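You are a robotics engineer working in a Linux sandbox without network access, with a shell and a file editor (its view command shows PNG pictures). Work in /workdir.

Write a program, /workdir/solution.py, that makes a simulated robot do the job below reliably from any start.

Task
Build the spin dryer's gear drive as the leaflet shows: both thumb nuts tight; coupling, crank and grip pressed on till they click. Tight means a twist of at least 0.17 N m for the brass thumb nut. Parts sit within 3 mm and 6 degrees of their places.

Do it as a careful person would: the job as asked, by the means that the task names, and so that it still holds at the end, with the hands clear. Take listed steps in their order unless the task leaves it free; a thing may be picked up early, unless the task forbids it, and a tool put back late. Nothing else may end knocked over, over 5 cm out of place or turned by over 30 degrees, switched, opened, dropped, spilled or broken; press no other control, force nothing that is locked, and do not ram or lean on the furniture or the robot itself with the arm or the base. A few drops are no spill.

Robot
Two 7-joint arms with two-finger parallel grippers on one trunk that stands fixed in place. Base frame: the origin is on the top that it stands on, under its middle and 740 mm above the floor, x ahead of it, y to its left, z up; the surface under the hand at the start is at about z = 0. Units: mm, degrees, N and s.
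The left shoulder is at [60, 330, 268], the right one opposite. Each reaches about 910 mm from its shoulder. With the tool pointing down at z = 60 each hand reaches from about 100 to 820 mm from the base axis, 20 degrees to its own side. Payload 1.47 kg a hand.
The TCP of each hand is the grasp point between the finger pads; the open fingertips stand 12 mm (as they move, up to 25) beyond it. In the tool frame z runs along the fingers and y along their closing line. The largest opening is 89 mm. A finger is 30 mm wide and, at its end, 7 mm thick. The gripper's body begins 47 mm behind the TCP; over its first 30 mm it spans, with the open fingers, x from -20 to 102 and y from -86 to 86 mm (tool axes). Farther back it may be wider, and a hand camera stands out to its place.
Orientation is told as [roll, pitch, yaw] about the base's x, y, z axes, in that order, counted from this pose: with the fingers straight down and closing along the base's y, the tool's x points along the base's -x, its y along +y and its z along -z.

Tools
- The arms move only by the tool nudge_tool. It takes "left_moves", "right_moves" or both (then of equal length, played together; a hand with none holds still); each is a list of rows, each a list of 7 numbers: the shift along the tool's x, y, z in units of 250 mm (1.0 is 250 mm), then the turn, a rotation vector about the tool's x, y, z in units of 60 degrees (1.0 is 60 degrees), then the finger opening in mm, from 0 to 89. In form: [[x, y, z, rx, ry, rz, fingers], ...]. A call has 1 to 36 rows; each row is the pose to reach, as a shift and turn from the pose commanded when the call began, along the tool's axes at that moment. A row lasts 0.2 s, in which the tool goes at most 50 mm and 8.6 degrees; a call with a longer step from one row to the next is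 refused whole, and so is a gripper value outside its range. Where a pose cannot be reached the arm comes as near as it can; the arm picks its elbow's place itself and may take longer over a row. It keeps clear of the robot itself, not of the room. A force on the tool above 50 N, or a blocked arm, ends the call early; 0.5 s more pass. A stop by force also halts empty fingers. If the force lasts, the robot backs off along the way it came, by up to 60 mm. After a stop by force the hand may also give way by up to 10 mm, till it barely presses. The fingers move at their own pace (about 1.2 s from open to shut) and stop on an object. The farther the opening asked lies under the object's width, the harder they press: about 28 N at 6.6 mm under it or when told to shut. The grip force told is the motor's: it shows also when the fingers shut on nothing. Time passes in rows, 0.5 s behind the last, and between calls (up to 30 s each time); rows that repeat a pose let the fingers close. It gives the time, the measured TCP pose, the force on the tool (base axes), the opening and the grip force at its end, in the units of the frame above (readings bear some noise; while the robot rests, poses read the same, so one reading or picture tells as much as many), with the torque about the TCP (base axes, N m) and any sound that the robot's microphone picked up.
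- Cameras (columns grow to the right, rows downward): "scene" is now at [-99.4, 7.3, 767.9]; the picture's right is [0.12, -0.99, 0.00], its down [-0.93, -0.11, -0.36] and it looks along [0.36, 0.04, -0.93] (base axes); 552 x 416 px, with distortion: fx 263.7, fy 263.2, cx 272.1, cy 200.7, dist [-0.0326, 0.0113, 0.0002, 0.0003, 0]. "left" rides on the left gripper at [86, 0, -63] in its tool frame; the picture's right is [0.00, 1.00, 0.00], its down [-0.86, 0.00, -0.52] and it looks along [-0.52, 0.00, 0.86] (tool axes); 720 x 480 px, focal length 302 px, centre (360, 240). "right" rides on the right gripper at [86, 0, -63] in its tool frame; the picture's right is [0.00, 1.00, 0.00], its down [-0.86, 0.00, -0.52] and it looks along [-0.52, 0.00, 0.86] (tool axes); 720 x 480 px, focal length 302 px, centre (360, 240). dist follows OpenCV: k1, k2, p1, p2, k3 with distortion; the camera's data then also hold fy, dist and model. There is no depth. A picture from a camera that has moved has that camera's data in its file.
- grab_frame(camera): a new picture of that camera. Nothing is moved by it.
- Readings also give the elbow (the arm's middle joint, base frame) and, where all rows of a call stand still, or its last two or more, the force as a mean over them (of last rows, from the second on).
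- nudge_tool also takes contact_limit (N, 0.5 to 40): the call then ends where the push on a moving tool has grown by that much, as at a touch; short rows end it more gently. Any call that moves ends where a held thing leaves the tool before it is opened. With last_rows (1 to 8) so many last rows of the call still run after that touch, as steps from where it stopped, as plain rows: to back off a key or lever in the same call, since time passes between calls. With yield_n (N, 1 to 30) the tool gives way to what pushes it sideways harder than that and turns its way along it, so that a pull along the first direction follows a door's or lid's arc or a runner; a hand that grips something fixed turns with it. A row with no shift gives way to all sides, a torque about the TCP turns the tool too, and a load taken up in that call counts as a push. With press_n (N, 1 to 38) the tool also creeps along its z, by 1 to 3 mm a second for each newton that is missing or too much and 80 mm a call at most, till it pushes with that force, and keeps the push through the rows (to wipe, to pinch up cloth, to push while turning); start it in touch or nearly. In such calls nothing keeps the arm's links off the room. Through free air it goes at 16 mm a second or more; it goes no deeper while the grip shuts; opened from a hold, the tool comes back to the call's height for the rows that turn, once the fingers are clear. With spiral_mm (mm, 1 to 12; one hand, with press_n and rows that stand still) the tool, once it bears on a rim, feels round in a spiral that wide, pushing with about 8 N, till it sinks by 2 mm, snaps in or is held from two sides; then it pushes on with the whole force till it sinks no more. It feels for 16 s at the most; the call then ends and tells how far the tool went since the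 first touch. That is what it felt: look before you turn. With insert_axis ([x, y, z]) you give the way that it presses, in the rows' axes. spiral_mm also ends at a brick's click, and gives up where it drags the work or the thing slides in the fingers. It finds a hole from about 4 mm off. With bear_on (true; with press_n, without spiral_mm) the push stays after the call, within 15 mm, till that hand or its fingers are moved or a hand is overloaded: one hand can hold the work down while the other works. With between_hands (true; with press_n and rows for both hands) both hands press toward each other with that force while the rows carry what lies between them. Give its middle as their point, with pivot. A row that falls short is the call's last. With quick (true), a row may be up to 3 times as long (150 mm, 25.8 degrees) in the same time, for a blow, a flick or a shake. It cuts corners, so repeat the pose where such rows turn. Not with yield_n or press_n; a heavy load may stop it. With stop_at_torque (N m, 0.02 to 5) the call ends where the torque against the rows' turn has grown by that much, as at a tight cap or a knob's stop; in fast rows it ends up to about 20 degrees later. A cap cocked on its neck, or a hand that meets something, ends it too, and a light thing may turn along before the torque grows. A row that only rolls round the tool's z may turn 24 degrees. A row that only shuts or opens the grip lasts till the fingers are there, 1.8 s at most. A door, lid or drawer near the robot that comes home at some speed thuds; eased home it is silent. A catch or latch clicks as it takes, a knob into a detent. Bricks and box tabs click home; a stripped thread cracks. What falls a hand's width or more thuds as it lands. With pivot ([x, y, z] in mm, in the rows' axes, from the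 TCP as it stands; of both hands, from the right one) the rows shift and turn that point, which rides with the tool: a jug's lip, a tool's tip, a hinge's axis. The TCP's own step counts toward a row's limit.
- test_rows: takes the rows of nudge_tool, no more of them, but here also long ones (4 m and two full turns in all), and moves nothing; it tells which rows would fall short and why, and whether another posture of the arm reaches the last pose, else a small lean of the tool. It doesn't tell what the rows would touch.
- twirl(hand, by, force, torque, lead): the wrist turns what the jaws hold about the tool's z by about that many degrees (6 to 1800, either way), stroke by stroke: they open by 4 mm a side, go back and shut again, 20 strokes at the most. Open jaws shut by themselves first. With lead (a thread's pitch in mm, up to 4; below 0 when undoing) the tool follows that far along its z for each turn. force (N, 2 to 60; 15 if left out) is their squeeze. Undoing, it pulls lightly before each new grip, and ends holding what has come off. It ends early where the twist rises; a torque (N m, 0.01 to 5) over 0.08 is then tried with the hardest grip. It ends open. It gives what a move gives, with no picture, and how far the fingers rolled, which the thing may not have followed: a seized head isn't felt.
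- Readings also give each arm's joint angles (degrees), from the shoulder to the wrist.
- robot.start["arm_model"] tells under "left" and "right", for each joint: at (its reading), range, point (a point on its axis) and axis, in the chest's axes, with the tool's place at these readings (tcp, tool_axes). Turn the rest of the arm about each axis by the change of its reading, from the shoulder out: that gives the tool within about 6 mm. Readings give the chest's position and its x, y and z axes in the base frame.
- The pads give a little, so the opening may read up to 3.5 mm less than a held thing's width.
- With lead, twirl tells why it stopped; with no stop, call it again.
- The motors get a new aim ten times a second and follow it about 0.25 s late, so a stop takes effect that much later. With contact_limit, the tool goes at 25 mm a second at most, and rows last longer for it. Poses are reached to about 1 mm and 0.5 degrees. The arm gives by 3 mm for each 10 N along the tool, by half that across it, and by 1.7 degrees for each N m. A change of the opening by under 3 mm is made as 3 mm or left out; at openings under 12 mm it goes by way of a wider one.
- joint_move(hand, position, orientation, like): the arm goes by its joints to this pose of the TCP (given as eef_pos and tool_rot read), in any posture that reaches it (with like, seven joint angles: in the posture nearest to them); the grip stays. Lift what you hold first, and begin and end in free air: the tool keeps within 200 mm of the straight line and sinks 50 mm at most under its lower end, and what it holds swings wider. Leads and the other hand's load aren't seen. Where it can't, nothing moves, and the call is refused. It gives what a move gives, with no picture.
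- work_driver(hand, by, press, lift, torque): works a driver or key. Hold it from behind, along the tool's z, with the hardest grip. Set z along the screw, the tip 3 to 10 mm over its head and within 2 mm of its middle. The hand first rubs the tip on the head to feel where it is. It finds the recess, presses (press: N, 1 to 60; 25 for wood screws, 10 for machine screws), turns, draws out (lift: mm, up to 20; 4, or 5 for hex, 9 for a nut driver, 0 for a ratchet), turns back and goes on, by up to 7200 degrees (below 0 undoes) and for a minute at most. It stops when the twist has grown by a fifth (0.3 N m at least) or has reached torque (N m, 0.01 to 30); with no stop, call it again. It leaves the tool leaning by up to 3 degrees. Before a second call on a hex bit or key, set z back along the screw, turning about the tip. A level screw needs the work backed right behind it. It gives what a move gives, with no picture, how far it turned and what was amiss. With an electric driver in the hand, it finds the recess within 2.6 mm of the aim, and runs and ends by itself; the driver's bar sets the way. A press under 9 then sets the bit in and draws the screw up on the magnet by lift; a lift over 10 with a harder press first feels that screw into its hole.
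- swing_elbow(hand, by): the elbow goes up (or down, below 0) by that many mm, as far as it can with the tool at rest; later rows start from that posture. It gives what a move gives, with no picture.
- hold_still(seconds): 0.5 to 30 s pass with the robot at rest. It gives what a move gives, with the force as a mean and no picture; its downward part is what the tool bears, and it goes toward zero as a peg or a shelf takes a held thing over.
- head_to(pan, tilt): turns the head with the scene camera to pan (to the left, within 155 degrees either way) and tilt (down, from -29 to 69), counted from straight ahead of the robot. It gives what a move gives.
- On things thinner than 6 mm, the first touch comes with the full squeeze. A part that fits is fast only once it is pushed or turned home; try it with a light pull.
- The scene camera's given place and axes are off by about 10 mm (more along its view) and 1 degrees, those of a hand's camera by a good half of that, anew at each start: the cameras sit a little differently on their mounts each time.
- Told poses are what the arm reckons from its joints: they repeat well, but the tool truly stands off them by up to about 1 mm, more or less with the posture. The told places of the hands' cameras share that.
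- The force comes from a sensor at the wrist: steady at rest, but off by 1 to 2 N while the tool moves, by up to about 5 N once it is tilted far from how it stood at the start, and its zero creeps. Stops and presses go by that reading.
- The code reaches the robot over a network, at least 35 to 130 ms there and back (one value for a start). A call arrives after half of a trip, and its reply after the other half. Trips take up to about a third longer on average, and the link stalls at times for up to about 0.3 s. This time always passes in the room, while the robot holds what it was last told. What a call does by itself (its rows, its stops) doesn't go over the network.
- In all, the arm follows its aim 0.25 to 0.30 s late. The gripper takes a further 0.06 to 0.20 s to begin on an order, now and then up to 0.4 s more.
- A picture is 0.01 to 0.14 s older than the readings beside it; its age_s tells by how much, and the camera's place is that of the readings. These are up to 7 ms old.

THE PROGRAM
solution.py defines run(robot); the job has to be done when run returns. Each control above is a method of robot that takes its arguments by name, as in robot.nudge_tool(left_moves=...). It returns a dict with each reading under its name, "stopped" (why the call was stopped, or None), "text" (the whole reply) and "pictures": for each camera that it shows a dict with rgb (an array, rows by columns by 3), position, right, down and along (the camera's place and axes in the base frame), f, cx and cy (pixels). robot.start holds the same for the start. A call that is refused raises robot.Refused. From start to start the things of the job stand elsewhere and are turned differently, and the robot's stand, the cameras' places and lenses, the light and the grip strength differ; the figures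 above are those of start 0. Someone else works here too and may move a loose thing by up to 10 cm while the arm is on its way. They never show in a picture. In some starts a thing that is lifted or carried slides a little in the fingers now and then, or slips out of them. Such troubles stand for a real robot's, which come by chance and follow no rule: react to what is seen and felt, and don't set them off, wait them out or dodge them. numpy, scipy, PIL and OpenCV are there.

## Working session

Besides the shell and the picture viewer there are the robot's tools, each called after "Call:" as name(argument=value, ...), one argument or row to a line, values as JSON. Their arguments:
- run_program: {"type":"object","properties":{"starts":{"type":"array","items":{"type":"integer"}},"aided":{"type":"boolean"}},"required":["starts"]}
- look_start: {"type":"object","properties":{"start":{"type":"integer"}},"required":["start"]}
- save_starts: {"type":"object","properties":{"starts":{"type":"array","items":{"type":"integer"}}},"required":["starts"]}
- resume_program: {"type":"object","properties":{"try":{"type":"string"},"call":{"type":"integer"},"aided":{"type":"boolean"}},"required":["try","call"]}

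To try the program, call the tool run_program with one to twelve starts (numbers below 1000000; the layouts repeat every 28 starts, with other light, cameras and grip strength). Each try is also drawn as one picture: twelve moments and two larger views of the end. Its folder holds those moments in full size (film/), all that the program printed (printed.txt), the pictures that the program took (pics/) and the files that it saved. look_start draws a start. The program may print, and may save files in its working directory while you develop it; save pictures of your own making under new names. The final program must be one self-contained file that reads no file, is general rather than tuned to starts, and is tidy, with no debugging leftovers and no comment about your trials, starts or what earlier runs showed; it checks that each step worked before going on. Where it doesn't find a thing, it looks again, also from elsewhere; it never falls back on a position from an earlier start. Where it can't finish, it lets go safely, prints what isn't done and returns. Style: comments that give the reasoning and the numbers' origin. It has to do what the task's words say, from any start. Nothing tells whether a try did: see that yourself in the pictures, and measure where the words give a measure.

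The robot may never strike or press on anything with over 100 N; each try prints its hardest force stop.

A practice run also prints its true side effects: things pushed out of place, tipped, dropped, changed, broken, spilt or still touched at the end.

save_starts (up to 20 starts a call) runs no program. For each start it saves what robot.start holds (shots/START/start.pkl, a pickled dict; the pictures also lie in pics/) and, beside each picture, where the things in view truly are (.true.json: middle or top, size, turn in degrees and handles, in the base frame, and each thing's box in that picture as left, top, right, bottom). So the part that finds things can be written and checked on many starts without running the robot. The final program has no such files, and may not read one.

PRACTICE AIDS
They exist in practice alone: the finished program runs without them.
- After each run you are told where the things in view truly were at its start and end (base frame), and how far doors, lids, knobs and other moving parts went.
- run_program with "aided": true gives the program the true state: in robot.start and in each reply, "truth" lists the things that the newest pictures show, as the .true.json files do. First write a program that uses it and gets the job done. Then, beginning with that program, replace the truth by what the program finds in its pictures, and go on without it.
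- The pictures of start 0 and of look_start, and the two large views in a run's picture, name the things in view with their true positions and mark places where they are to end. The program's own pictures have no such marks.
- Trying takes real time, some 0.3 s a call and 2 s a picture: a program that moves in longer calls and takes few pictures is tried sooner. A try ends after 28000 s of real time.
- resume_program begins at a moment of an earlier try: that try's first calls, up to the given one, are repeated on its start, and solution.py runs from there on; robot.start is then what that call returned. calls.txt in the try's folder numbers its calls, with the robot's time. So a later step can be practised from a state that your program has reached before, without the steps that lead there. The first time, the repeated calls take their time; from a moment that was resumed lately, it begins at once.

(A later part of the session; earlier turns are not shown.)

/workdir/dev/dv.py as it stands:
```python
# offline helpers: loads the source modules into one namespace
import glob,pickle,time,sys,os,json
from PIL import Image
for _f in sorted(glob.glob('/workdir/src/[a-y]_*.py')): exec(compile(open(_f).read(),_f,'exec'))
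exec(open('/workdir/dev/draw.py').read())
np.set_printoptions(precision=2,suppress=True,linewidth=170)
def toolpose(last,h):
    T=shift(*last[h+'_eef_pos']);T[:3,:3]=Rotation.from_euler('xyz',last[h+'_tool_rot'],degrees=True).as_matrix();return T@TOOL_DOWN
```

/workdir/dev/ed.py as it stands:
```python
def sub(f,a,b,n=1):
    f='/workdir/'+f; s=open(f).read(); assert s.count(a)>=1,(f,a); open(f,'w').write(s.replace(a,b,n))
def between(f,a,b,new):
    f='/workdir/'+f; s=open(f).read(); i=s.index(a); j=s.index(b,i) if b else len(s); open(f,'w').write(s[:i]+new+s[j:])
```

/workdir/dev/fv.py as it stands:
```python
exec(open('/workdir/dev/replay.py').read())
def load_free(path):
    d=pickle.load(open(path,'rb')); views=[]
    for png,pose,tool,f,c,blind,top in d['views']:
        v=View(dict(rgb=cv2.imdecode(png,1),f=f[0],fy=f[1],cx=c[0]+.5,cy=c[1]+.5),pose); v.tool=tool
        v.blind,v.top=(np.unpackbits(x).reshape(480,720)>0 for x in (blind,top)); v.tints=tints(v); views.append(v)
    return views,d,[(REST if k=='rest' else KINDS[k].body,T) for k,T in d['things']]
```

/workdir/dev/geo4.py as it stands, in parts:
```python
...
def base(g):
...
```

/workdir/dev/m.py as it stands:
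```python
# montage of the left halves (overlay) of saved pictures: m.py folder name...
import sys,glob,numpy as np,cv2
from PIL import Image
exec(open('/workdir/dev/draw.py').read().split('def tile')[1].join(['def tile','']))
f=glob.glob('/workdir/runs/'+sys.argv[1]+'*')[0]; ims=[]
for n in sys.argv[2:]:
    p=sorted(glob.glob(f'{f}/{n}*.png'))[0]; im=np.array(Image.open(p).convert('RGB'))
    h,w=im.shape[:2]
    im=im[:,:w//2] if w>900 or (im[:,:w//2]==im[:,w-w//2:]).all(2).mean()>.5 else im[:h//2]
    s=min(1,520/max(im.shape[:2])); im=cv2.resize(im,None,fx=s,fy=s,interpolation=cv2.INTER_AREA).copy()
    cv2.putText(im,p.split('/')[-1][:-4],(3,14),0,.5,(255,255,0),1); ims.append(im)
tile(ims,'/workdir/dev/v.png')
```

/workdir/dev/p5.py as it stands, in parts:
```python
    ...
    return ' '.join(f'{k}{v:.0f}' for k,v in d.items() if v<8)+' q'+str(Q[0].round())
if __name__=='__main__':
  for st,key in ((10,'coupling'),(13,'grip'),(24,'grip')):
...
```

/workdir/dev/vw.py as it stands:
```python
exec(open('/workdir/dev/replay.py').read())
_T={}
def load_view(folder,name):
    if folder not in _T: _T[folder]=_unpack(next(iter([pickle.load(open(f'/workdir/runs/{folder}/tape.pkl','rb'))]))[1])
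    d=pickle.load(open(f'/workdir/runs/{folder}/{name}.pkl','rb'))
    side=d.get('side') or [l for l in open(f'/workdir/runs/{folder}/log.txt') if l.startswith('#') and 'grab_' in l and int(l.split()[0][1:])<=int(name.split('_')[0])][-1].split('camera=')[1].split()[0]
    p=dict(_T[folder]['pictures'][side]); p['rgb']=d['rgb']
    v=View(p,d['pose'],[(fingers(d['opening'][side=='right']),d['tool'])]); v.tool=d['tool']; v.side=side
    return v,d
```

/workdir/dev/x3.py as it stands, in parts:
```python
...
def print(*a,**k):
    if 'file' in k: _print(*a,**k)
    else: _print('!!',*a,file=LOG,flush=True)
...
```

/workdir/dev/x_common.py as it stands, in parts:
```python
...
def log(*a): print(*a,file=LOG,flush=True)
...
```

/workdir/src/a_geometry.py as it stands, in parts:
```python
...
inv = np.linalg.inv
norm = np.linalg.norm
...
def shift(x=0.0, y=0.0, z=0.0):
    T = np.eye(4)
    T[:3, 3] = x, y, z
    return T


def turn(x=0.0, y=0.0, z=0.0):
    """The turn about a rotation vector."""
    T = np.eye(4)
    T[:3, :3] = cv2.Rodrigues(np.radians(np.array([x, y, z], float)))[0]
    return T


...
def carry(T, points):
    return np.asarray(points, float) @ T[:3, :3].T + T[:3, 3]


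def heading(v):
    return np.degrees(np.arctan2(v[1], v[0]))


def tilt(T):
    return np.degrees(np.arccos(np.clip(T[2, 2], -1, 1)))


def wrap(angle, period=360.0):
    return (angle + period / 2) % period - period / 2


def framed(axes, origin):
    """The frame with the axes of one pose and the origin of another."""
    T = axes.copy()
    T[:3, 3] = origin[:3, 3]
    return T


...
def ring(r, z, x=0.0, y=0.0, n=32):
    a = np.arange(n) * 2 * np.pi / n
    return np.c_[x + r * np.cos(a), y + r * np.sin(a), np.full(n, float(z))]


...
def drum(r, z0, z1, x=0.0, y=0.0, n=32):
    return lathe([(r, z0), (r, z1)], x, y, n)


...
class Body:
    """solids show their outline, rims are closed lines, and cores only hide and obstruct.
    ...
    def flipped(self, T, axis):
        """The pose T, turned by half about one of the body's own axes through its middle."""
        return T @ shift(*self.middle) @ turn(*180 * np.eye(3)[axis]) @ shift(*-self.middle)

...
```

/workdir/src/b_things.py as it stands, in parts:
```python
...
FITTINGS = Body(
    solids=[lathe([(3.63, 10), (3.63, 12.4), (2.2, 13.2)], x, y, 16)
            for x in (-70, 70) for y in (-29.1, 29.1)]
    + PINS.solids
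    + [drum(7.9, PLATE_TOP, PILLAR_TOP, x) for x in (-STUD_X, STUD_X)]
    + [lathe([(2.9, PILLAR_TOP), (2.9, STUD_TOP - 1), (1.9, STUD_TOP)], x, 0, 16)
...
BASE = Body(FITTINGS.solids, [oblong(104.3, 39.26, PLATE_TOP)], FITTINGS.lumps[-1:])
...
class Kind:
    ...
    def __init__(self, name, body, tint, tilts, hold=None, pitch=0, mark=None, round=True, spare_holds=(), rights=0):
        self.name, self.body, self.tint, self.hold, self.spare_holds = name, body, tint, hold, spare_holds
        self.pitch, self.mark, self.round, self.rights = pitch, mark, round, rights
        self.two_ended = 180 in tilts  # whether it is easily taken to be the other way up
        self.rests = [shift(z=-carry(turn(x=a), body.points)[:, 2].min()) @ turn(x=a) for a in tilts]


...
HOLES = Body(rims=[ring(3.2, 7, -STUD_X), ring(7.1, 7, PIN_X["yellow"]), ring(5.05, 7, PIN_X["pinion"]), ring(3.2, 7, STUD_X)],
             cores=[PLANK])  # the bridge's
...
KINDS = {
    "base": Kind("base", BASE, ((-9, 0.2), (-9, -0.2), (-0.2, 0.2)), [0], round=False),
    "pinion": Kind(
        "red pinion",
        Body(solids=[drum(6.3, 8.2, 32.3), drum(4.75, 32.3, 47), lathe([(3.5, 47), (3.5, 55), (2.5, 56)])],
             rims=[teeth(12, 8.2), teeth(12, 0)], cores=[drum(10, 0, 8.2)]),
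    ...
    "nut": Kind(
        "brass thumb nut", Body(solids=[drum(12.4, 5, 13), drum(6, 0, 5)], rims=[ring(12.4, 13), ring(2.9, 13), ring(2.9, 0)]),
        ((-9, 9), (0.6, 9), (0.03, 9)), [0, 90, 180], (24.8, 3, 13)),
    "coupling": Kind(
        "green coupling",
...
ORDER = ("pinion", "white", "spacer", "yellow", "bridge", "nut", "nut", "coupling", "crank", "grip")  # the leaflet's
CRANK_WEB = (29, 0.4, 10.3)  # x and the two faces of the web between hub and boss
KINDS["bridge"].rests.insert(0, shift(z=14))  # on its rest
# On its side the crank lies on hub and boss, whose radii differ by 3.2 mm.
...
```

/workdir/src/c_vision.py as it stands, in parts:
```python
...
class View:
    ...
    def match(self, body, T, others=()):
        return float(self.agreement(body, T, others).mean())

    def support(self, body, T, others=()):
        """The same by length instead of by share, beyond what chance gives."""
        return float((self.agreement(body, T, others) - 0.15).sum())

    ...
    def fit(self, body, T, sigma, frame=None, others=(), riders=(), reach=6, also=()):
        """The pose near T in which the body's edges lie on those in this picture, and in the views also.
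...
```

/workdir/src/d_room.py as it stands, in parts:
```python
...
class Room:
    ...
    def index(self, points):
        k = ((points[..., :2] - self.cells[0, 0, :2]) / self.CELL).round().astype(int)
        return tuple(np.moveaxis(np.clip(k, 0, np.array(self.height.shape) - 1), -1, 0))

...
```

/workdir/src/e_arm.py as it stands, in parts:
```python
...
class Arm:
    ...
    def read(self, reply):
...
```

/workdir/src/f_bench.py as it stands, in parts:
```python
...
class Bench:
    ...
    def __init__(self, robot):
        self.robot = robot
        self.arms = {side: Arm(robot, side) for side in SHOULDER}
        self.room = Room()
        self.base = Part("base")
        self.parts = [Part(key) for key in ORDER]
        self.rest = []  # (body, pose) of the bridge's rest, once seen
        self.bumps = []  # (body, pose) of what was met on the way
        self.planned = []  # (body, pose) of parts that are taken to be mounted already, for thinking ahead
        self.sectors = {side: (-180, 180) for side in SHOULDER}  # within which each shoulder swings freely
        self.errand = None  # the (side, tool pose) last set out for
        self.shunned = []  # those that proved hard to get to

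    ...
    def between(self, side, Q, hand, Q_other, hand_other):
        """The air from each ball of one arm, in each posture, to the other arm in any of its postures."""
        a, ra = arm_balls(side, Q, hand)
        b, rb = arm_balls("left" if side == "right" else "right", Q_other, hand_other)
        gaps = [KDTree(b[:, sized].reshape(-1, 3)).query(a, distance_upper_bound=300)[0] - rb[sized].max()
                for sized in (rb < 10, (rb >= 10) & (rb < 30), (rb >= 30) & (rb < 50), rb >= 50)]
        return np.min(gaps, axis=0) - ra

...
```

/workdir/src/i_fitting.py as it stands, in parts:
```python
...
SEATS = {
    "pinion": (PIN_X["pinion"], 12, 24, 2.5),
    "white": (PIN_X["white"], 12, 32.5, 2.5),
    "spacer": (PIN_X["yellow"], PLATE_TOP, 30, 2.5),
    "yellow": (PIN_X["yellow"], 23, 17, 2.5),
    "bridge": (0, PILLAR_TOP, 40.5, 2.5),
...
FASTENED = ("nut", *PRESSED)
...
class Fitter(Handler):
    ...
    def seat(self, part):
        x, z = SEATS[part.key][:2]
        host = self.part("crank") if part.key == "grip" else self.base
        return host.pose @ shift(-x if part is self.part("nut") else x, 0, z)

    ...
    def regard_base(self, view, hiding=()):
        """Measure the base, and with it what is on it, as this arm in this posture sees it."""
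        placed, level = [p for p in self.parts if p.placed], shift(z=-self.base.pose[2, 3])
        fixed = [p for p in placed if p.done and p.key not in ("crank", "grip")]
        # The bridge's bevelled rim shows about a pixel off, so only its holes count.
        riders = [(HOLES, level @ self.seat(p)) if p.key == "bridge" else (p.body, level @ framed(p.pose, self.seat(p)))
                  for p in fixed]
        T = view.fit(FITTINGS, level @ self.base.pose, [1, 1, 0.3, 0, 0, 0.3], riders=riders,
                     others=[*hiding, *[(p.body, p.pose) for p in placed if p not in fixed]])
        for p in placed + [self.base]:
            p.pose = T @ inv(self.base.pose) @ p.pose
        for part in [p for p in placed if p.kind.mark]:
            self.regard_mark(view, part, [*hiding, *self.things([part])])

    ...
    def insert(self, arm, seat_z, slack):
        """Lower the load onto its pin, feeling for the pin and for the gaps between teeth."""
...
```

```bash
cd /workdir && grep -n -v "^#" runs/035_start19/log.txt | awk -F: '$1>=700' | grep -v "  base\|  held\|  seen\|TAKE\|  insert" | cut -c1-170; grep -n "force on\|above 50" runs/035_start19/log.txt | cut -c1-300
```

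```text
701:MOUNT nut spin 45 rate 9.4
703:FUMBLE nut mid [288.  -4. 157.]
706:!! the held thing left the tool
707:!! the brass thumb nut slipped out of the fingers
708:CIRCLE [288.  -4. 156.]
718:  FREE nut 0.43 [403.5  93.2   0. ] y0.1 t0.0 on base [ 46.9 197.7   0. ] y57.2 t0.0 TRUTH d[-5.5  6.2 -5.5] y-79.0 t150 z[-2.0, 26.0] 3s
736:SETDOWN nut left
740:  load [12.5 -0.4 29.6] [-0.  0. -0.] m0.42 TRUTH d[ 2.6 -7.1 -0.6] y-15.0 t178 z[19.0, 33.0]
758:MOUNT nut spin 45 rate 13.2
762:  load [ 0.1  0.4 28.9] [-0. -0.  0.] m0.42 TRUTH d[-5.3  1.5 -0.3] y-99.0 t180 z[75.0, 88.0]
768:  gap 5.1 side [ 3.5 -1.2]
773:  INSPECT nut [ 0.3 -0.3  9.4] y45.1 t0.0 m0.36 TRUTH d[-9.7  2.9  4. ] y-95.0 t143 z[52.0, 77.0]
774:SCREW
779:  INSPECT nut [ 0.2 -0.   9.9] y45.1 t0.0 m0.38 TRUTH d[-9.4  2.8  4.5] y-95.0 t143 z[52.0, 77.0]
783:  INSPECT nut [ 0.2 -0.3  9.8] y44.8 t0.0 m0.21 TRUTH d[-9.4  2.8  4.5] y-95.0 t143 z[52.0, 77.0]
784:!! the brass thumb nut is not on its pin
786:CIRCLE [261. -49.  50.]
797:  FREE nut 0.56 [273.8 -51.9  68.9] y55.9 t145.0 on base [97.8  9.2 68.7] y112.4 t145.0 TRUTH d[ 0.1  0.5 -0.4] y-95.0 t143 z[52.0, 77.0] 3s
811:SETDOWN nut left
816:  load [-11.3   0.5  14.5] [0. 0. 0.] m0.53 TRUTH d[-0.3  0.9 -3.4] y-109.0 t88 z[22.0, 46.0]
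840:SETDOWN nut left
847:  load [-10.4   0.   27.2] [-0.   6.4  0. ] m0.60 TRUTH d[-0.5  0.4  0.4] y-105.0 t2 z[23.0, 37.0]
866:MOUNT nut spin 90 rate 11.9
870:  load [-0.2 -0.  28.5] [ 0.   1.7 -0. ] m0.80 TRUTH d[-0.1  0.9  0.4] y-177.0 t0 z[75.0, 88.0]
876:  gap 6.2 side [-2.5 -0.8]
881:  INSPECT nut [ 0.1 -0.4 -0.1] y90.0 t0.0 m0.21 TRUTH d[ 2.7  3.1 -5.6] y-175.0 t0 z[58.0, 71.0]
882:!! the brass thumb nut is not on its pin
883:CIRCLE [262. -48.  62.]
893:  FREE nut 0.77 [258.7 -50.5  56.3] y-54.6 t0.0 on base [88.6 -4.3 56.3] y1.9 t0.0 TRUTH d[-0.3  0.5 -1.2] y-175.0 t0 z[58.0, 71.0] 4s
907:MOUNT nut spin 135 rate 11.2
911:  load [-0.1 -0.  28.9] [ 0. -0. -0.] m0.66 TRUTH d[ 0.8 -0.3 -2. ] y-42.0 t0 z[77.0, 90.0]
917:  gap 2.7 side [-0.9 -2.5]
922:  INSPECT nut [-0.   0.2  0.1] y133.8 t0.0 m0.23 TRUTH d[ 2.   2.5 -5.3] y-47.0 t0 z[58.0, 71.0]
923:!! the brass thumb nut is not on its pin
924:CIRCLE [261. -49.  53.]
934:  FREE nut 0.82 [258.8 -50.6  56.3] y-56.6 t0.0 on base [88.6 -2.8 56.3] y-0.1 t0.0 TRUTH d[-0.2  0.4 -1.2] y-47.0 t0 z[58.0, 71.0] 4s
936:  INSPECT nut [ 0.5 -4.4  4.7] y0.5 t0.0 m0.76 TRUTH d[-0.2  0.4 -1.2] y-47.0 t0 z[58.0, 71.0]
937:!! the brass thumb nut is not on its pin
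938:CIRCLE [262. -48.  62.]
947:  FREE nut 0.88 [258.8 -50.5  56.1] y-56.8 t0.0 on base [88.4 -4.4 56.5] y0.2 t0.0 TRUTH d[-0.2  0.5 -1.4] y-47.0 t0 z[58.0, 71.0] 4s
961:MOUNT nut spin 120 rate 11.6
963:!! the left arm did not get there: stopped (left hand): the held thing left the tool; the commanded pose is now the measured one
964:!! the brass thumb nut slipped out of the fingers
965:CIRCLE [260. -50. 104.]
975:  FREE nut 0.85 [258.8 -50.4  56.1] y-58.8 t0.0 on base [88.3 -4.3 56.4] y-1.7 t0.0 TRUTH d[-0.2  0.6 -1.4] y-41.0 t0 z[58.0, 71.0] 4s
989:MOUNT nut spin 30 rate 11.4
993:  load [-0.1  0.1 28.7] [ 0. -0. -0.] m0.74 TRUTH d[ 0.2 -0.3 -2.1] y-8.0 t0 z[76.0, 89.0]
999:  gap 4.1 side [-2.6 -2.8]
1004:  INSPECT nut [ 0.1 -0.  -0.1] y29.7 t0.0 m0.26 TRUTH d[ 2.9  3.1 -5.5] y-6.0 t0 z[58.0, 71.0]
1005:!! the brass thumb nut is not on its pin
1006:CIRCLE [262. -48.  53.]
1016:  FREE nut 0.83 [259.  -50.7  56.3] y-58.3 t0.0 on base [88.8 -4.  56.2] y-1.6 t0.0 TRUTH d[ 0.   0.3 -1.2] y-6.0 t0 z[58.0, 71.0] 4s
1030:MOUNT nut spin 285 rate 10.1
1034:  load [-0.4 -0.  28.1] [ 0.  0. -0.] m0.69 TRUTH d[ 0.9 -0.7 -1.5] y-80.0 t0 z[77.0, 90.0]
1040:  gap 3.6 side [-1.6 -1.9]
1045:  INSPECT nut [ 0.2 -0.3  0. ] y-75.5 t0.0 m0.23 TRUTH d[ 1.8  2.2 -5.4] y-83.0 t0 z[58.0, 71.0]
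1046:!! the brass thumb nut is not on its pin
959:#692 nudge l8[0.1 -0.2 -79.8 0 0 0 0] | t1475 257.6 -46.6 93.6 / 0 -0.3 107.8 F -3.5 6.1 8.7 Tz -0.14 w 24.3 28.3  STOP row 4 (left hand): the force on the tool passed its limit at 62 N (the readings are from after the stop) stops so far: 1, the hardest at 62 N
```

```bash
cd /workdir && grep -n "  base\|^MOUNT\|^SCREW\|^CIRCLE" runs/035_start19/log.txt | awk -F: '$1>=340' | cut -c1-62 | sed 's/  */ /g' | paste - - | column -t -s$'\t'; python3 dev/m.py 035_start3 494 499 501 505 420 422
```

```text
bash: column: command not found
```

View /workdir/dev/v.png

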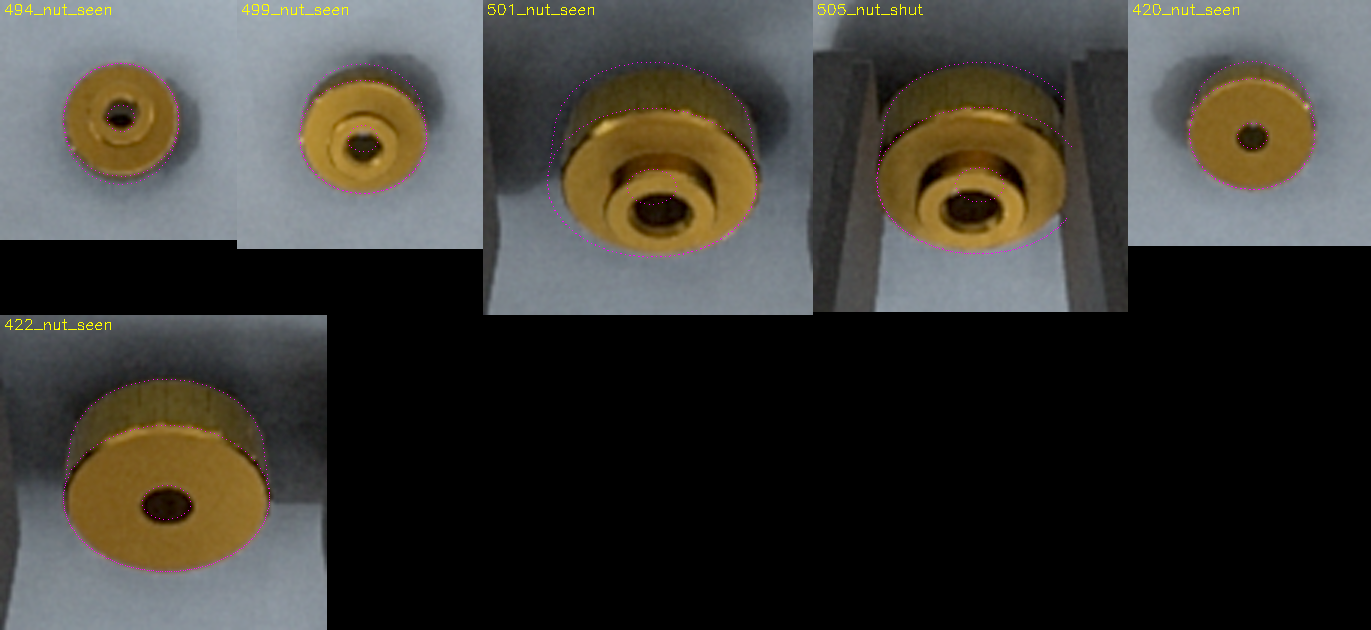

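```bash
cd /workdir && grep -n "  base\|^MOUNT\|^SCREW\|^CIRCLE" runs/035_start19/log.txt | awk -F: '$1>=340' | cut -c1-56 | sed 's/  */ /g; s/ t0.0//; s/ pin.*//; s/ spin.*//' | tr '\n' ';'; echo; cat dev/g6.py; cat dev/g5.py
```

```text
341: base [211.9 24.1 0. ] y-58.3 m0.64;359:MOUNT bridge;366:CIRCLE [239. -15. 159.];399:CIRCLE [287. 25. 4.];422:CIRCLE [274. 39. 15.];446:CIRCLE [289. 28. 13.];471:CIRCLE [442. 56. 18.];477:CIRCLE [289. 28. 13.];531:CIRCLE [293. 21. 3.];580:MOUNT bridge;586: base [211.9 24.1 -0.1] y-58.1 m0.49;595: base [212.3 24. -0. ] y-57.8 m0.48;610:MOUNT nut;621:CIRCLE [165. 99. 162.];642: base [212.1 25.7 -0. ] y-57.7 m0.42;644:SCREW;648: base [212.8 26.2 -0. ] y-57.3 m0.46;652: base [212.6 25.8 -0.1] y-57.1 m0.29;685: base [212. 25.3 -0. ] y-57.1 m0.29;701:MOUNT nut;708:CIRCLE [288. -4. 156.];758:MOUNT nut;763: base [212.2 24.8 0.1] y-56.7 m0.14;772: base [212.1 24.9 0.1] y-56.7 m0.20;774:SCREW;778: base [212.3 24.6 0. ] y-56.8 m0.19;782: base [212.2 24.6 0.2] y-56.5 m0.11;786:CIRCLE [261. -49. 50.];866:MOUNT nut;871: base [213.2 25.5 -0.1] y-56.5 m0.16;880: base [213.4 25.8 0. ] y-56.5 m0.26;883:CIRCLE [262. -48. 62.];907:MOUNT nut;912: base [212.4 24.9 0.2] y-56.4 m0.21;921: base [212.3 24.8 0. ] y-56.5 m0.30;924:CIRCLE [261. -49. 53.];935: base [214.4 26. -0.3] y-57.1 m0.47;938:CIRCLE [262. -48. 62.];961:MOUNT nut;965:CIRCLE [260. -50. 104.];989:MOUNT nut;994: base [213.5 25.6 -0. ] y-56.6 m0.16;1003: base [213.5 25.6 0.1] y-56.6 m0.14;1006:CIRCLE [262. -48. 53.];1030:MOUNT nut;1035: base [212.3 24.6 0.1] y-56.6 m0.19;1044: base [212.3 24.9 0.1] y-56.5 m0.15;
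exec(open('/workdir/dev/vw.py').read()); exec(open('/workdir/dev/draw.py').read())
ims=[]
for f,n in [a.split(':') for a in sys.argv[1:]]:
    v,d=load_view(f,n); items=[(FITTINGS if k=='base' else KINDS[k].body,T) for k,T,pl in d['all'] if pl or k=='base']
    im=v.rgb.copy()
    for i,(b,T) in enumerate(items):
        for p in v.project(v.contour(b,T,items[:i]+items[i+1:],step=3)[0]).round().astype(int): im[p[1],p[0]]=(255,0,255)
    ims.append(im)
tile(ims,'/workdir/dev/v.png')
exec(open('/workdir/dev/fv.py').read())
for p in sorted(sum((glob.glob(f'runs/{a}*/*_free.pkl') for a in sys.argv[1:]),[])):
    views,d,o=load_free(p); t0=time.time(); r=sorted(free_sightings(views,d['kind'],d['near'],o,d['on_top']),key=lambda x:-x[0]); body=KINDS[d['kind']].body
    ts=[t for t in d['truth'] if NAMES.get(t['name'])==d['kind']]
    if not r: print(p[5:],'none',[t['centre'] for t in ts]); continue
    s,T=r[0]; c=carry(T,body.middle)
    print(p[5:],'%.2f'%s,'t%.0f'%tilt(T),[((c-t['centre']).round(1),t['tilt']) for t in ts],'%.0fs'%(time.time()-t0))
```

```bash
cd /workdir && cat dev/vw.py; ls runs/035_start19/*nut*pkl | xargs -n1 basename | tr '\n' ' '
```

```text
exec(open('/workdir/dev/replay.py').read())
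_T={}
def load_view(folder,name):
    if folder not in _T: _T[folder]=_unpack(next(iter([pickle.load(open(f'/workdir/runs/{folder}/tape.pkl','rb'))]))[1])
    d=pickle.load(open(f'/workdir/runs/{folder}/{name}.pkl','rb'))
    side=d.get('side') or [l for l in open(f'/workdir/runs/{folder}/log.txt') if l.startswith('#') and 'grab_' in l and int(l.split()[0][1:])<=int(name.split('_')[0])][-1].split('camera=')[1].split()[0]
    p=dict(_T[folder]['pictures'][side]); p['rgb']=d['rgb']
    v=View(p,d['pose'],[(fingers(d['opening'][side=='right']),d['tool'])]); v.tool=d['tool']; v.side=side
    return v,d
434_nut_seen.pkl 436_nut_seen.pkl 440_nut_shut.pkl 466_nut_after.pkl 466_nut_free.pkl 469_nut_after.pkl 471_nut_after.pkl 502_nut_after.pkl 506_nut_seen.pkl 508_nut_seen.pkl 512_nut_shut.pkl 524_nut_free.pkl 531_nut_seen.pkl 533_nut_seen.pkl 537_nut_shut.pkl 540_nut_load.pkl 547_nut_seen.pkl 549_nut_seen.pkl 553_nut_shut.pkl 556_nut_load.pkl 562_nut_after.pkl 565_nut_after.pkl 567_nut_after.pkl 578_nut_free.pkl 581_nut_seen.pkl 583_nut_seen.pkl 587_nut_shut.pkl 591_nut_load.pkl 604_nut_seen.pkl 606_nut_seen.pkl 610_nut_shut.pkl 616_nut_load.pkl 624_nut_seen.pkl 626_nut_seen.pkl 630_nut_shut.pkl 633_nut_load.pkl 639_nut_after.pkl 648_nut_free.pkl 651_nut_seen.pkl 653_nut_seen.pkl 657_nut_shut.pkl 660_nut_load.pkl 666_nut_after.pkl 675_nut_after.pkl 675_nut_free.pkl 683_nut_free.pkl 686_nut_seen.pkl 688_nut_seen.pkl 692_nut_shut.pkl 702_nut_free.pkl 705_nut_seen.pkl 707_nut_seen.pkl 711_nut_shut.pkl 714_nut_load.pkl 720_nut_after.pkl 729_nut_free.pkl 732_nut_seen.pkl 734_nut_seen.pkl 738_nut_shut.pkl 741_nut_load.pkl 747_nut_after.pkl 
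```

```bash
cd /workdir && cat dev/replay.py | head -20; python3 dev/g6.py 035_start19:469_nut_after 035_start19:502_nut_after 035_start19:633_nut_load 035_start19:639_nut_after
```

```text
# offline: rebuild the room from a try's pictures (first n calls) 
exec(open('/workdir/dev/dv.py').read())
os.chdir('/tmp'); exec(open('/workdir/dev/x_common.py').read()); os.chdir('/workdir')
def rebuild(folder,n=10**9):
    tp=tape('/workdir/runs/'+folder)[:n]
    class R:
        class Refused(Exception): pass
        start=_unpack(tp[0][1])
    b=Fitter(R); b.scan_scene(R.start['pictures']['scene'])
    for s,a in b.arms.items(): b.room.learn(b.study(a,R.start['pictures'][s]))
    for name,r in tp[1:]:
        r=_unpack(r)
        if isinstance(r,str): continue
        if name=='grab_frame':
            (c,p),=r['pictures'].items()
            if c=='scene': b.scan_scene(p)
            else: b.room.learn(b.study(b.arms[c],p))
        else:
            for a in b.arms.values(): a.read(r)
    b.chart(); return b
```

View /workdir/dev/v.png

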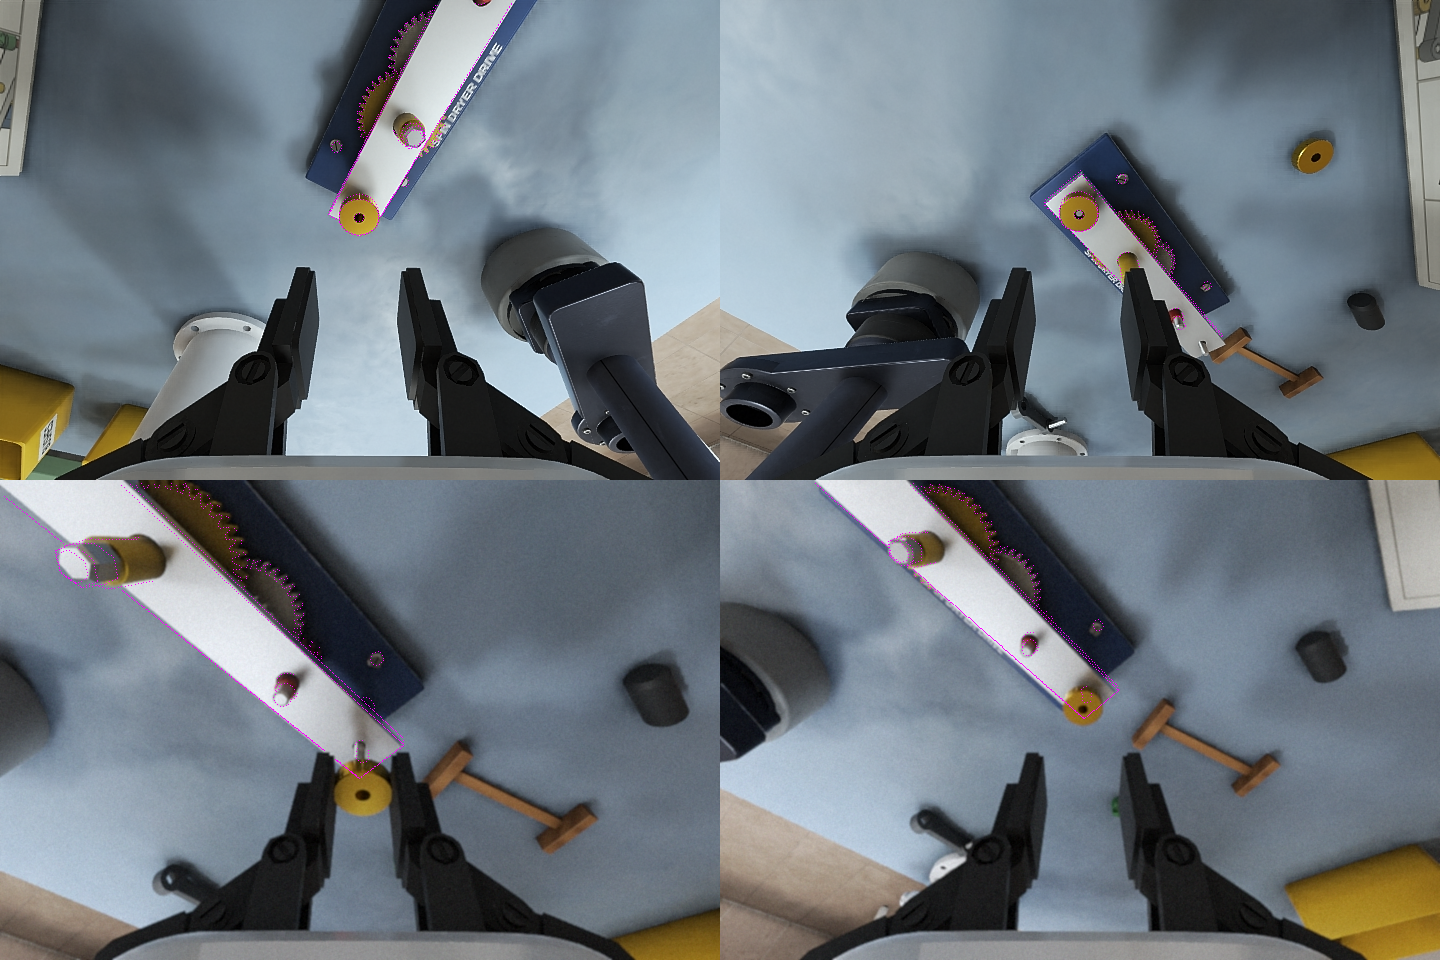

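```bash
cd /workdir && cat dev/dv.py; cat > dev/g11.py <<'EOF'
exec(open('/workdir/dev/vw.py').read())
import glob
SHAFT={k:Body(solids=[v for v in KINDS[k].body.solids if len(v)%32==0],cores=KINDS[k].body.lumps) for k in ('pinion','white','spacer','yellow','nut','coupling')}
def fitb(v,d,B0,mode,hid,sig=[1,1,.3,0,0,.3],reach=6):
    B=d['all'][0][1]; riders=[]; others=list(hid); nn=0
    for k,T,pl in d['all'][1:]:
        nn+=k=='nut'
        if not pl: continue
        x,z=SEATS[k][:2]; seat=B0@shift(-x if k=='nut' and nn==1 else x,0,z)
        if k in('crank','grip') or (k in FASTENED and T[2,3]-seat[2,3]>3): others.append((KINDS[k].body,T)); continue
        if k=='bridge': riders.append((KINDS[k].body if 'b' in mode else HOLES,seat))
        else: riders.append((SHAFT[k] if 's' in mode else KINDS[k].body,framed(T,seat)))
    return v.fit(BASE if 'p' in mode else FITTINGS,B0,sig,riders=riders,others=others,reach=reach)
if __name__=='__main__':
  out={}
  for f in sys.argv[1:]:
    names=sorted(os.path.basename(p)[:-4] for p in glob.glob(f'runs/{f}/*_load.pkl')+glob.glob(f'runs/{f}/*_after.pkl'))
    vs=[(n,*load_view(f,n)) for n in names]
    vs=[(n,v,d) for n,v,d in vs if norm((d['items'][0]-d['all'][0][1])[:2,3])<100 and d['items'][0][2,3]>8]
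    early=[d['all'][0][1] for n,v,d in vs if 'after' in n and n.split('_')[1] in('pinion','white','spacer','yellow')]
    if len(early)<3: continue
    y0=heading(early[0][:,0]); ref=shift(*np.median([T[:2,3] for T in early],0))@turn(z=y0+np.median([wrap(heading(T[:,0])-y0) for T in early]))
    for mode in ('','s','sb','sbp'):
        B=ref; res=[]
        for n,v,d in vs:
            k=n.split('_')[1]; hid=[(KINDS[k].body,d['items'][0])]
            d=dict(d); d['all']=[(kk,T,pl and not(kk==k and norm(T-d['items'][0])<1e-6)) for kk,T,pl in d['all']]
            at=carry(inv(ref),d['items'][0][:3,3])
            A=fitb(v,d,ref,mode,hid); B=fitb(v,d,shift(z=-B[2,3])@B,mode,hid)
            res.append([ORDER.index(k)>4]+[x for U in (A,B) for x in (norm((carry(U,at)-carry(ref,at))[:2]),abs(heading((inv(ref)@U)[:,0])))])
        r=np.array(res); r=r[r[:,0]>0][:,1:]
        if len(r): out.setdefault(mode,[]).append(r); print(f[-10:] if mode=='' else '',mode,r.max(0).round(1),end=' ')
    print(flush=True)
  for m,r in out.items(): r=np.vstack(r); print(m,'mean',r.mean(0).round(2),'p95',np.percentile(r,95,axis=0).round(2))
EOF
export OMP_NUM_THREADS=1; (python3 dev/g11.py 035_start{19,0,3,4,25,26} 031_start{19,13} > /tmp/a.txt 2>&1 &  python3 dev/g11.py 034_start{20,22,23,27} 031_start{16,17,18,21,24} > /tmp/b.txt 2>&1; wait); cat /tmp/a.txt /tmp/b.txt
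```

```text
# offline helpers: loads the source modules into one namespace
import glob,pickle,time,sys,os,json
from PIL import Image
for _f in sorted(glob.glob('/workdir/src/[a-y]_*.py')): exec(compile(open(_f).read(),_f,'exec'))
exec(open('/workdir/dev/draw.py').read())
np.set_printoptions(precision=2,suppress=True,linewidth=170)
def toolpose(last,h):
    T=shift(*last[h+'_eef_pos']);T[:3,:3]=Rotation.from_euler('xyz',last[h+'_tool_rot'],degrees=True).as_matrix();return T@TOOL_DOWN
35_start19  [1.3 0.4 5.2 1.9]  s [1.6 0.2 1.8 0.4]  sb [2.  0.5 2.1 0.5]  sbp [2.2 0.5 2.  0.5] 
035_start0  [1.5 0.2 1.6 0.2]  s [1.2 0.3 1.4 0.3]  sb [1.7 0.3 1.7 0.3]  sbp [1.9 0.3 3.7 0.3] 
035_start3  [0.5 0.  0.5 0. ]  s [0.5 0.1 0.5 0. ]  sb [0.5 0.1 0.5 0.1]  sbp [0.5 0.1 0.5 0.1] 
035_start4  [0.6 0.4 0.9 0.6]  s [0.7 0.3 0.7 0.4]  sb [1.2 0.2 1.2 0.2]  sbp [1.5 0.2 1.5 0.3] 
35_start25  [1.4 0.1 1.4 0.3]  s [1.4 0.3 1.5 0.5]  sb [1.2 0.2 1.3 0.2]  sbp [1.6 0.2 1.6 0.2] 
35_start26  [1.4 0.4 1.4 0.4]  s [1.7 0.1 1.7 0.1]  sb [1.3 0.5 1.3 0.6]  sbp [1.7 0.4 1.7 0.4] 
31_start19  [1.4 0.1 1.4 0.2]  s [1.4 0.1 1.4 0.1]  sb [1.9 0.1 1.9 0.1]  sbp [1.9 0.1 2.1 0.1] 
31_start13  [1.7 0.2 1.7 0.3]  s [1.4 0.2 2.8 0.2]  sb [1.7 0.2 1.8 0.2]  sbp [1.8 0.2 1.9 0.2] 
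 mean [0.72 0.1  1.18 0.38] p95 [1.38 0.32 3.8  1.77]
s mean [0.73 0.08 0.84 0.12] p95 [1.37 0.18 1.57 0.34]
sb mean [0.88 0.21 0.9  0.23] p95 [1.75 0.43 1.83 0.46]
sbp mean [0.98 0.19 1.08 0.2 ] p95 [1.86 0.44 1.96 0.45]
34_start20  [1.3 0.3 1.6 0.3]  s [1.2 0.2 1.3 0.3]  sb [1.2 0.2 1.2 0.2]  sbp [2.1 0.4 3.5 0.4] 
34_start22  [1.3 0.4 0.9 0.3]  s [1.2 0.2 1.3 0.2]  sb [0.9 0.3 0.9 0.3]  sbp [0.9 0.3 1.  0.3] 
34_start23  [1.5 0.3 2.2 0.3]  s [1.9 0.2 2.3 0.3]  sb [1.5 0.5 1.6 0.5]  sbp [1.6 0.5 1.6 0.6] 
34_start27  [1.4 0.2 1.6 0.5]  s [1.5 0.2 1.5 0.2]  sb [1.2 0.3 1.3 0.3]  sbp [1.6 0.3 1.8 0.5] 
31_start16  [1.2 0.2 1.4 0.2]  s [1.  0.1 1.1 0.1]  sb [1.2 0.3 1.2 0.3]  sbp [1.4 0.3 1.4 0.3] 
31_start17  [1.3 0.3 1.5 0.5]  s [1.3 0.4 1.7 0.5]  sb [1.3 0.2 1.4 0.3]  sbp [2.  0.3 2.  0.3] 
31_start18  [1.4 0.3 1.6 0.4]  s [1.6 0.3 1.6 0.3]  sb [1.7 0.6 1.7 0.6]  sbp [1.9 1.  2.  1. ] 
31_start21  [1.1 0.3 0.9 0.2]  s [0.7 0.1 0.7 0.2]  sb [1.2 0.1 1.2 0.1]  sbp [1.6 0.2 1.8 0.2] 
31_start24  [1.9 0.2 2.2 0.3]  s [1.6 0.1 2.2 0.2]  sb [1.5 0.3 1.5 0.3]  sbp [1.6 0.2 1.6 0.3] 
 mean [0.72 0.1  0.77 0.12] p95 [1.36 0.26 1.55 0.3 ]
s mean [0.67 0.07 0.75 0.1 ] p95 [1.27 0.17 1.51 0.26]
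sb mean [0.74 0.18 0.75 0.2 ] p95 [1.26 0.51 1.34 0.54]
sbp mean [0.83 0.2  0.9  0.22] p95 [1.54 0.5  1.78 0.58]
```

```bash
cd /workdir && cat > /tmp/e2.py <<'EOF'
exec(open('dev/ed.py').read())
sub('src/b_things.py','''        self.two_ended =''','''        # Without teeth, dogs and flats, it looks the same however it is turned on its pin.
        self.plain = Body(solids=[lump for lump in body.solids if len(lump) > 32], cores=body.lumps)
        self.two_ended =''')
sub('src/b_things.py','''KINDS["bridge"].rests.insert(0''','''KINDS["bridge"].plain = HOLES  # its bevelled rim shows about a pixel off
KINDS["bridge"].rests.insert(0''')
sub('src/b_things.py','''        "brass thumb nut", Body(solids=[drum(12.4, 5, 13), drum(6, 0, 5)], rims=[ring(12.4, 13), ring(2.9, 13), ring(2.9, 0)]),''','''        "brass thumb nut",
        Body(solids=[drum(12.4, 5, 13), drum(6, 0, 5)],
             rims=[ring(12.4, 13), ring(2.9, 13), ring(12.4, 5), ring(6, 0), ring(2.9, 0)]),''')
between('src/i_fitting.py','''        placed, level = [p for''','''        for p in placed + [self.base]:''','''        placed = [p for p in self.parts if p.placed]
        fixed = [p for p in placed if p.done and p.key not in ("crank", "grip")]
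        # The base is screwed down, so each fit begins amid the earlier ones and their errors don't add up.
        self.base_fits.append(self.base.pose)
        usual = np.median(self.base_fits[1:] or self.base_fits, axis=0)
        reset = shift(*usual[:2, 3]) @ turn(z=heading(usual[:, 0])) @ inv(self.base.pose)
        T = view.fit(FITTINGS, reset @ self.base.pose, [1, 1, 0.3, 0, 0, 0.3],
                     riders=[(p.kind.plain, reset @ self.seat(p)) for p in fixed],
                     others=[*hiding, *[(p.body, p.pose) for p in placed if p not in fixed]])
''')
sub('src/f_bench.py','''        self.parts = [''','''        self.base_fits = []  # its poses as measured so far
        self.parts = [''')
EOF
python3 /tmp/e2.py; cat > dev/g12.py <<'EOF'
exec(open('/workdir/dev/vw.py').read())
import glob,re
rows=[]
for f in sorted(glob.glob('runs/03[1-5]*')+glob.glob('runs/02[5-9]*')):
    if not os.path.exists(f+'/log.txt'): continue
    n=0;prev=''
    for l in open(f+'/log.txt'):
        if l.startswith('#'): n=int(l.split()[0][1:])
        if l.startswith('TAKE') or l.startswith('DRAG'): first=True
        m=re.match(r'  seen (nut|coupling) \[.*TRUTH d\[(.*)\] y\S+ t(\d+) z\[(.*),',l)
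        if not m: continue
        was,first=first,False
        k,t=m[1],int(m[3]); dd=np.array(m[2].split(),float)
        if norm(dd)>7 or abs(float(m[4]))>7 or min(abs(t-a) for a in (0,90,180))>12: continue
        if t<5 and n%4: continue
        try: v,d=load_view(f[5:],f'{n:03d}_{k}_seen')
        except Exception as e: continue
        body=KINDS[k].body; T=d['items'][0]; mid=shift(*carry(T,body.middle))
        if abs(tilt(T)-t)>100: T=body.flipped(T,1)
        fs=[v.fit(body,g,[3,3,0,0,0,4],mid,reach=10) for g in (T,body.flipped(T,1))]
        ms=[v.match(body,U) for U in fs]; ss=[v.support(body,U) for U in fs]
        rows.append((k,int(round(t/90))*90,was,ms[0]-ms[1],ss[0]/max(ss[1],1),ms[0],f[5:],n))
for key in sorted({r[:3] for r in rows}):
    r=[x for x in rows if x[:3]==key]; print(key,len(r),'dm',np.sort([x[3] for x in r])[:5],'ratio',np.sort([x[4] for x in r])[:6],'m',np.sort([x[5] for x in r])[:3],min(r,key=lambda x:x[4])[6:])
EOF
python3 dev/g12.py
```

```text
('coupling', 0, False) 7 dm [0.21 0.24 0.24 0.26 0.26] ratio [2.67 3.25 3.38 4.5  4.78 5.31] m [0.45 0.49 0.49] ('035_start0', 404)
('coupling', 0, True) 13 dm [0.02 0.05 0.08 0.1  0.15] ratio [1.31 1.36 1.44 1.57 1.85 1.96] m [0.45 0.59 0.62] ('035_start26', 420)
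('coupling', 90, False) 2 dm [-0.1   0.29] ratio [0.9  4.33] m [0.42 0.51] ('035_start4', 399)
('coupling', 90, True) 2 dm [-0.06  0.18] ratio [1.   1.89] m [0.48 0.51] ('035_start4', 397)
('nut', 0, False) 18 dm [0.3  0.32 0.37 0.38 0.4 ] ratio [2.44 2.49 2.54 2.59 2.65 2.78] m [0.6  0.61 0.61] ('035_start19', 508)
('nut', 0, True) 31 dm [0.19 0.23 0.27 0.27 0.28] ratio [1.18 1.25 1.28 1.3  1.4  1.51] m [0.66 0.7  0.72] ('031_start13', 160)
('nut', 90, False) 2 dm [0.14 0.18] ratio [1.08 1.18] m [0.52 0.71] ('034_start23', 371)
('nut', 90, True) 2 dm [0.18 0.24] ratio [1.09 1.11] m [0.68 0.85] ('035_start19', 604)
('nut', 180, False) 10 dm [-0.11 -0.03  0.05  0.09  0.12] ratio [0.49 0.97 1.69 1.69 1.97 2.05] m [0.21 0.24 0.41] ('035_start19', 549)
('nut', 180, True) 16 dm [-0.13 -0.1   0.04  0.05  0.05] ratio [1.06 1.12 1.44 1.48 1.49 1.5 ] m [0.57 0.61 0.62] ('035_start3', 494)
```

```bash
cd /workdir && grep -n -v "^#" runs/035_start19/log.txt | awk -F: '$1>=361 && $1<=582' | cut -c1-165; cat dev/fv.py
```

```text
361:FUMBLE bridge mid [238. -15. 159.]
364:!! the held thing left the tool
365:!! the silver bridge plate slipped out of the fingers
366:CIRCLE [239. -15. 159.]
380:  FREE bridge 0.78 [289.1  26.4  10.6] y126.1 t168.0 on base [38.7 66.9 10.6] y-175.5 t168.0 TRUTH d[ 0.5  0.9 -0.9] y-54.0 t162 z[0.0, 17.0] 8s
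381:TAKE bridge right [22.1  0.  28.1] lean 0 rate 16.3 cpu 110
385:  seen bridge [289.   25.    3.7] y-54.1 t12.0 d [ 1.  -0.5] m0.51 TRUTH d[ 1.6  0.4 -0.9] y-54.0 t162 z[0.0, 17.0]
386:!! the silver bridge plate lies otherwise than it seemed
388:TAKE bridge right [-22.1   0.   28.1] lean 0 rate 16.4 cpu 113
393:  seen bridge [287.2  25.4   3.7] y-54.0 t12.0 d [-1.8  0.3] m0.55 TRUTH d[-0.2  0.8 -0.9] y-54.0 t162 z[0.0, 17.0]
396:  seen bridge None d [0. 0.] m0.38 TRUTH d[-0.2  0.8 -0.9] y-54.0 t162 z[0.0, 17.0]
397:!! the silver bridge plate is not where it was
399:CIRCLE [287.  25.   4.]
406:  FREE bridge 0.72 [287.7  26.1   0. ] y-54.0 t0.0 on base [38.1 65.5 -0. ] y4.3 t0.0 TRUTH d[-0.3  1.1 -4.5] y-54.0 t162 z[0.0, 17.0] 7s
413:TAKE bridge right [  1.4 -19.7   3.5] lean 90 rate 10.1 cpu 126
419:  seen bridge None d [0. 0.] m0.09 TRUTH d[-17.   12.5   8.2] y-54.0 t162 z[0.0, 17.0]
420:!! the silver bridge plate is not where it was
422:CIRCLE [274.  39.  15.]
433:  FREE bridge 0.67 [288.5  26.6  11.3] y126.2 t165.3 on base [38.2 66.5 11.3] y-175.5 t165.3 TRUTH d[-0.2  1.  -0.1] y-54.0 t162 z[0.0, 17.0] 9s
436:DRAG bridge
442:  seen bridge None d [0. 0.] m0.39 TRUTH d[2.8 4.3 7.2] y-54.0 t162 z[0.0, 17.0]
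443:!! the silver bridge plate is not where it was
446:CIRCLE [289.  28.  13.]
455:  FREE bridge 0.80 [285.9  29.8  10.7] y126.0 t167.2 on base [34.  65.9 10.7] y-175.7 t167.2 TRUTH d[-2.7  4.3 -0.7] y-54.0 t162 z[0.0, 17.0] 7s
462:DRAG bridge
467:  seen bridge None d [0. 0.] m0.56 TRUTH d[151.1  29.2   9.3] y-54.0 t162 z[0.0, 17.0]
468:!! the silver bridge plate is not where it was
471:CIRCLE [442.  56.  18.]
476:!! there is no room to look from several sides
477:CIRCLE [289.  28.  13.]
488:  FREE bridge 0.72 [288.3  24.9  10.3] y126.1 t171.3 on base [39.5 65.4 10.3] y-175.6 t171.3 TRUTH d[ 0.8  0.2 -1.1] y-54.0 t162 z[0.0, 17.0] 11s
491:TAKE bridge left [-54.7   0.   29.8] lean 25 rate 8.3 cpu 180
498:  seen bridge [291.8  21.8   3.4] y-53.9 t8.7 d [ 2.6 -3.7] m0.67 TRUTH d[ 3.3 -3.5 -1.1] y-54.0 t162 z[0.0, 17.0]
499:!! the silver bridge plate lies otherwise than it seemed
505:TAKE bridge left [54.7  0.  29.8] lean 25 rate 9.2 cpu 187
510:  seen bridge [292.7  20.7   3.4] y-54.1 t8.7 d [ 0.9 -1.2] m0.66 TRUTH d[ 4.3 -4.6 -1.1] y-54.0 t162 z[0.0, 17.0]
513:  seen bridge [293.5  20.6   3.4] y-53.8 t8.7 d [ 0.8 -0. ] m0.41 TRUTH d[ 5.  -4.7 -1.1] y-54.0 t162 z[0.0, 17.0]
516:!! the fingers missed the silver bridge plate
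523:TAKE bridge right [54.7  0.  29.8] lean 25 rate 5.9 cpu 194
528:  seen bridge None d [0. 0.] m0.10 TRUTH d[ -3.  -11.7   2.9] y-48.0 t180 z[0.0, 7.0]
529:!! the silver bridge plate is not where it was
531:CIRCLE [293.  21.   3.]
542:  FREE bridge 0.65 [296.   32.6   0. ] y-47.3 t0.0 on base [36.9 76.  -0. ] y11.0 t0.0 TRUTH d[ 0.   0.6 -0.5] y-48.0 t180 z[0.0, 7.0] 9s
543:TAKE bridge right [22.3  0.  29.8] lean 25 rate 19.7 cpu 208
547:  seen bridge [296.1  31.4   0. ] y-47.5 t0.0 d [  9.3 -11.1] m0.90 TRUTH d[ 0.1 -0.6 -0.5] y-48.0 t180 z[0.0, 7.0]
550:  seen bridge [296.1  31.7   0. ] y-47.5 t0.0 d [0.  0.3] m0.93 TRUTH d[ 0.1 -0.3 -0.5] y-48.0 t180 z[0.0, 7.0]
555:  held [32.3 -0.1 17.4] m0.89 TRUTH d[ 10.9 -13.3 -77.5] y-48.0 t180 z[77.0, 84.0]
556:SETDOWN bridge right
562:  load [32.3 -0.  17.3] [-0. -0. -0.] m0.76 TRUTH d[0.9 0.9 0.3] y72.0 t180 z[20.0, 28.0]
567:TAKE bridge right [ 0.   0.  26.6] lean 0 rate 25.5 cpu 212
571:  seen bridge [ 600.6 -150.3    0. ] y72.0 t0.0 d [ 0.6 -0.3] m0.86 TRUTH d[-0.4  0.7 -0.5] y72.0 t180 z[0.0, 7.0]
574:  seen bridge [ 600.5 -150.1    0. ] y72.0 t0.0 d [-0.   0.2] m0.80 TRUTH d[-0.5  0.9 -0.5] y72.0 t180 z[0.0, 7.0]
579:  held [ 0.1 -0.  26.3] m0.79 TRUTH d[  1.7   0.9 -80.5] y72.0 t180 z[81.0, 88.0]
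580:MOUNT bridge spin 0 rate 20.6
exec(open('/workdir/dev/replay.py').read())
def load_free(path):
    d=pickle.load(open(path,'rb')); views=[]
    for png,pose,tool,f,c,blind,top in d['views']:
        v=View(dict(rgb=cv2.imdecode(png,1),f=f[0],fy=f[1],cx=c[0]+.5,cy=c[1]+.5),pose); v.tool=tool
        v.blind,v.top=(np.unpackbits(x).reshape(480,720)>0 for x in (blind,top)); v.tints=tints(v); views.append(v)
    return views,d,[(REST if k=='rest' else KINDS[k].body,T) for k,T in d['things']]
```

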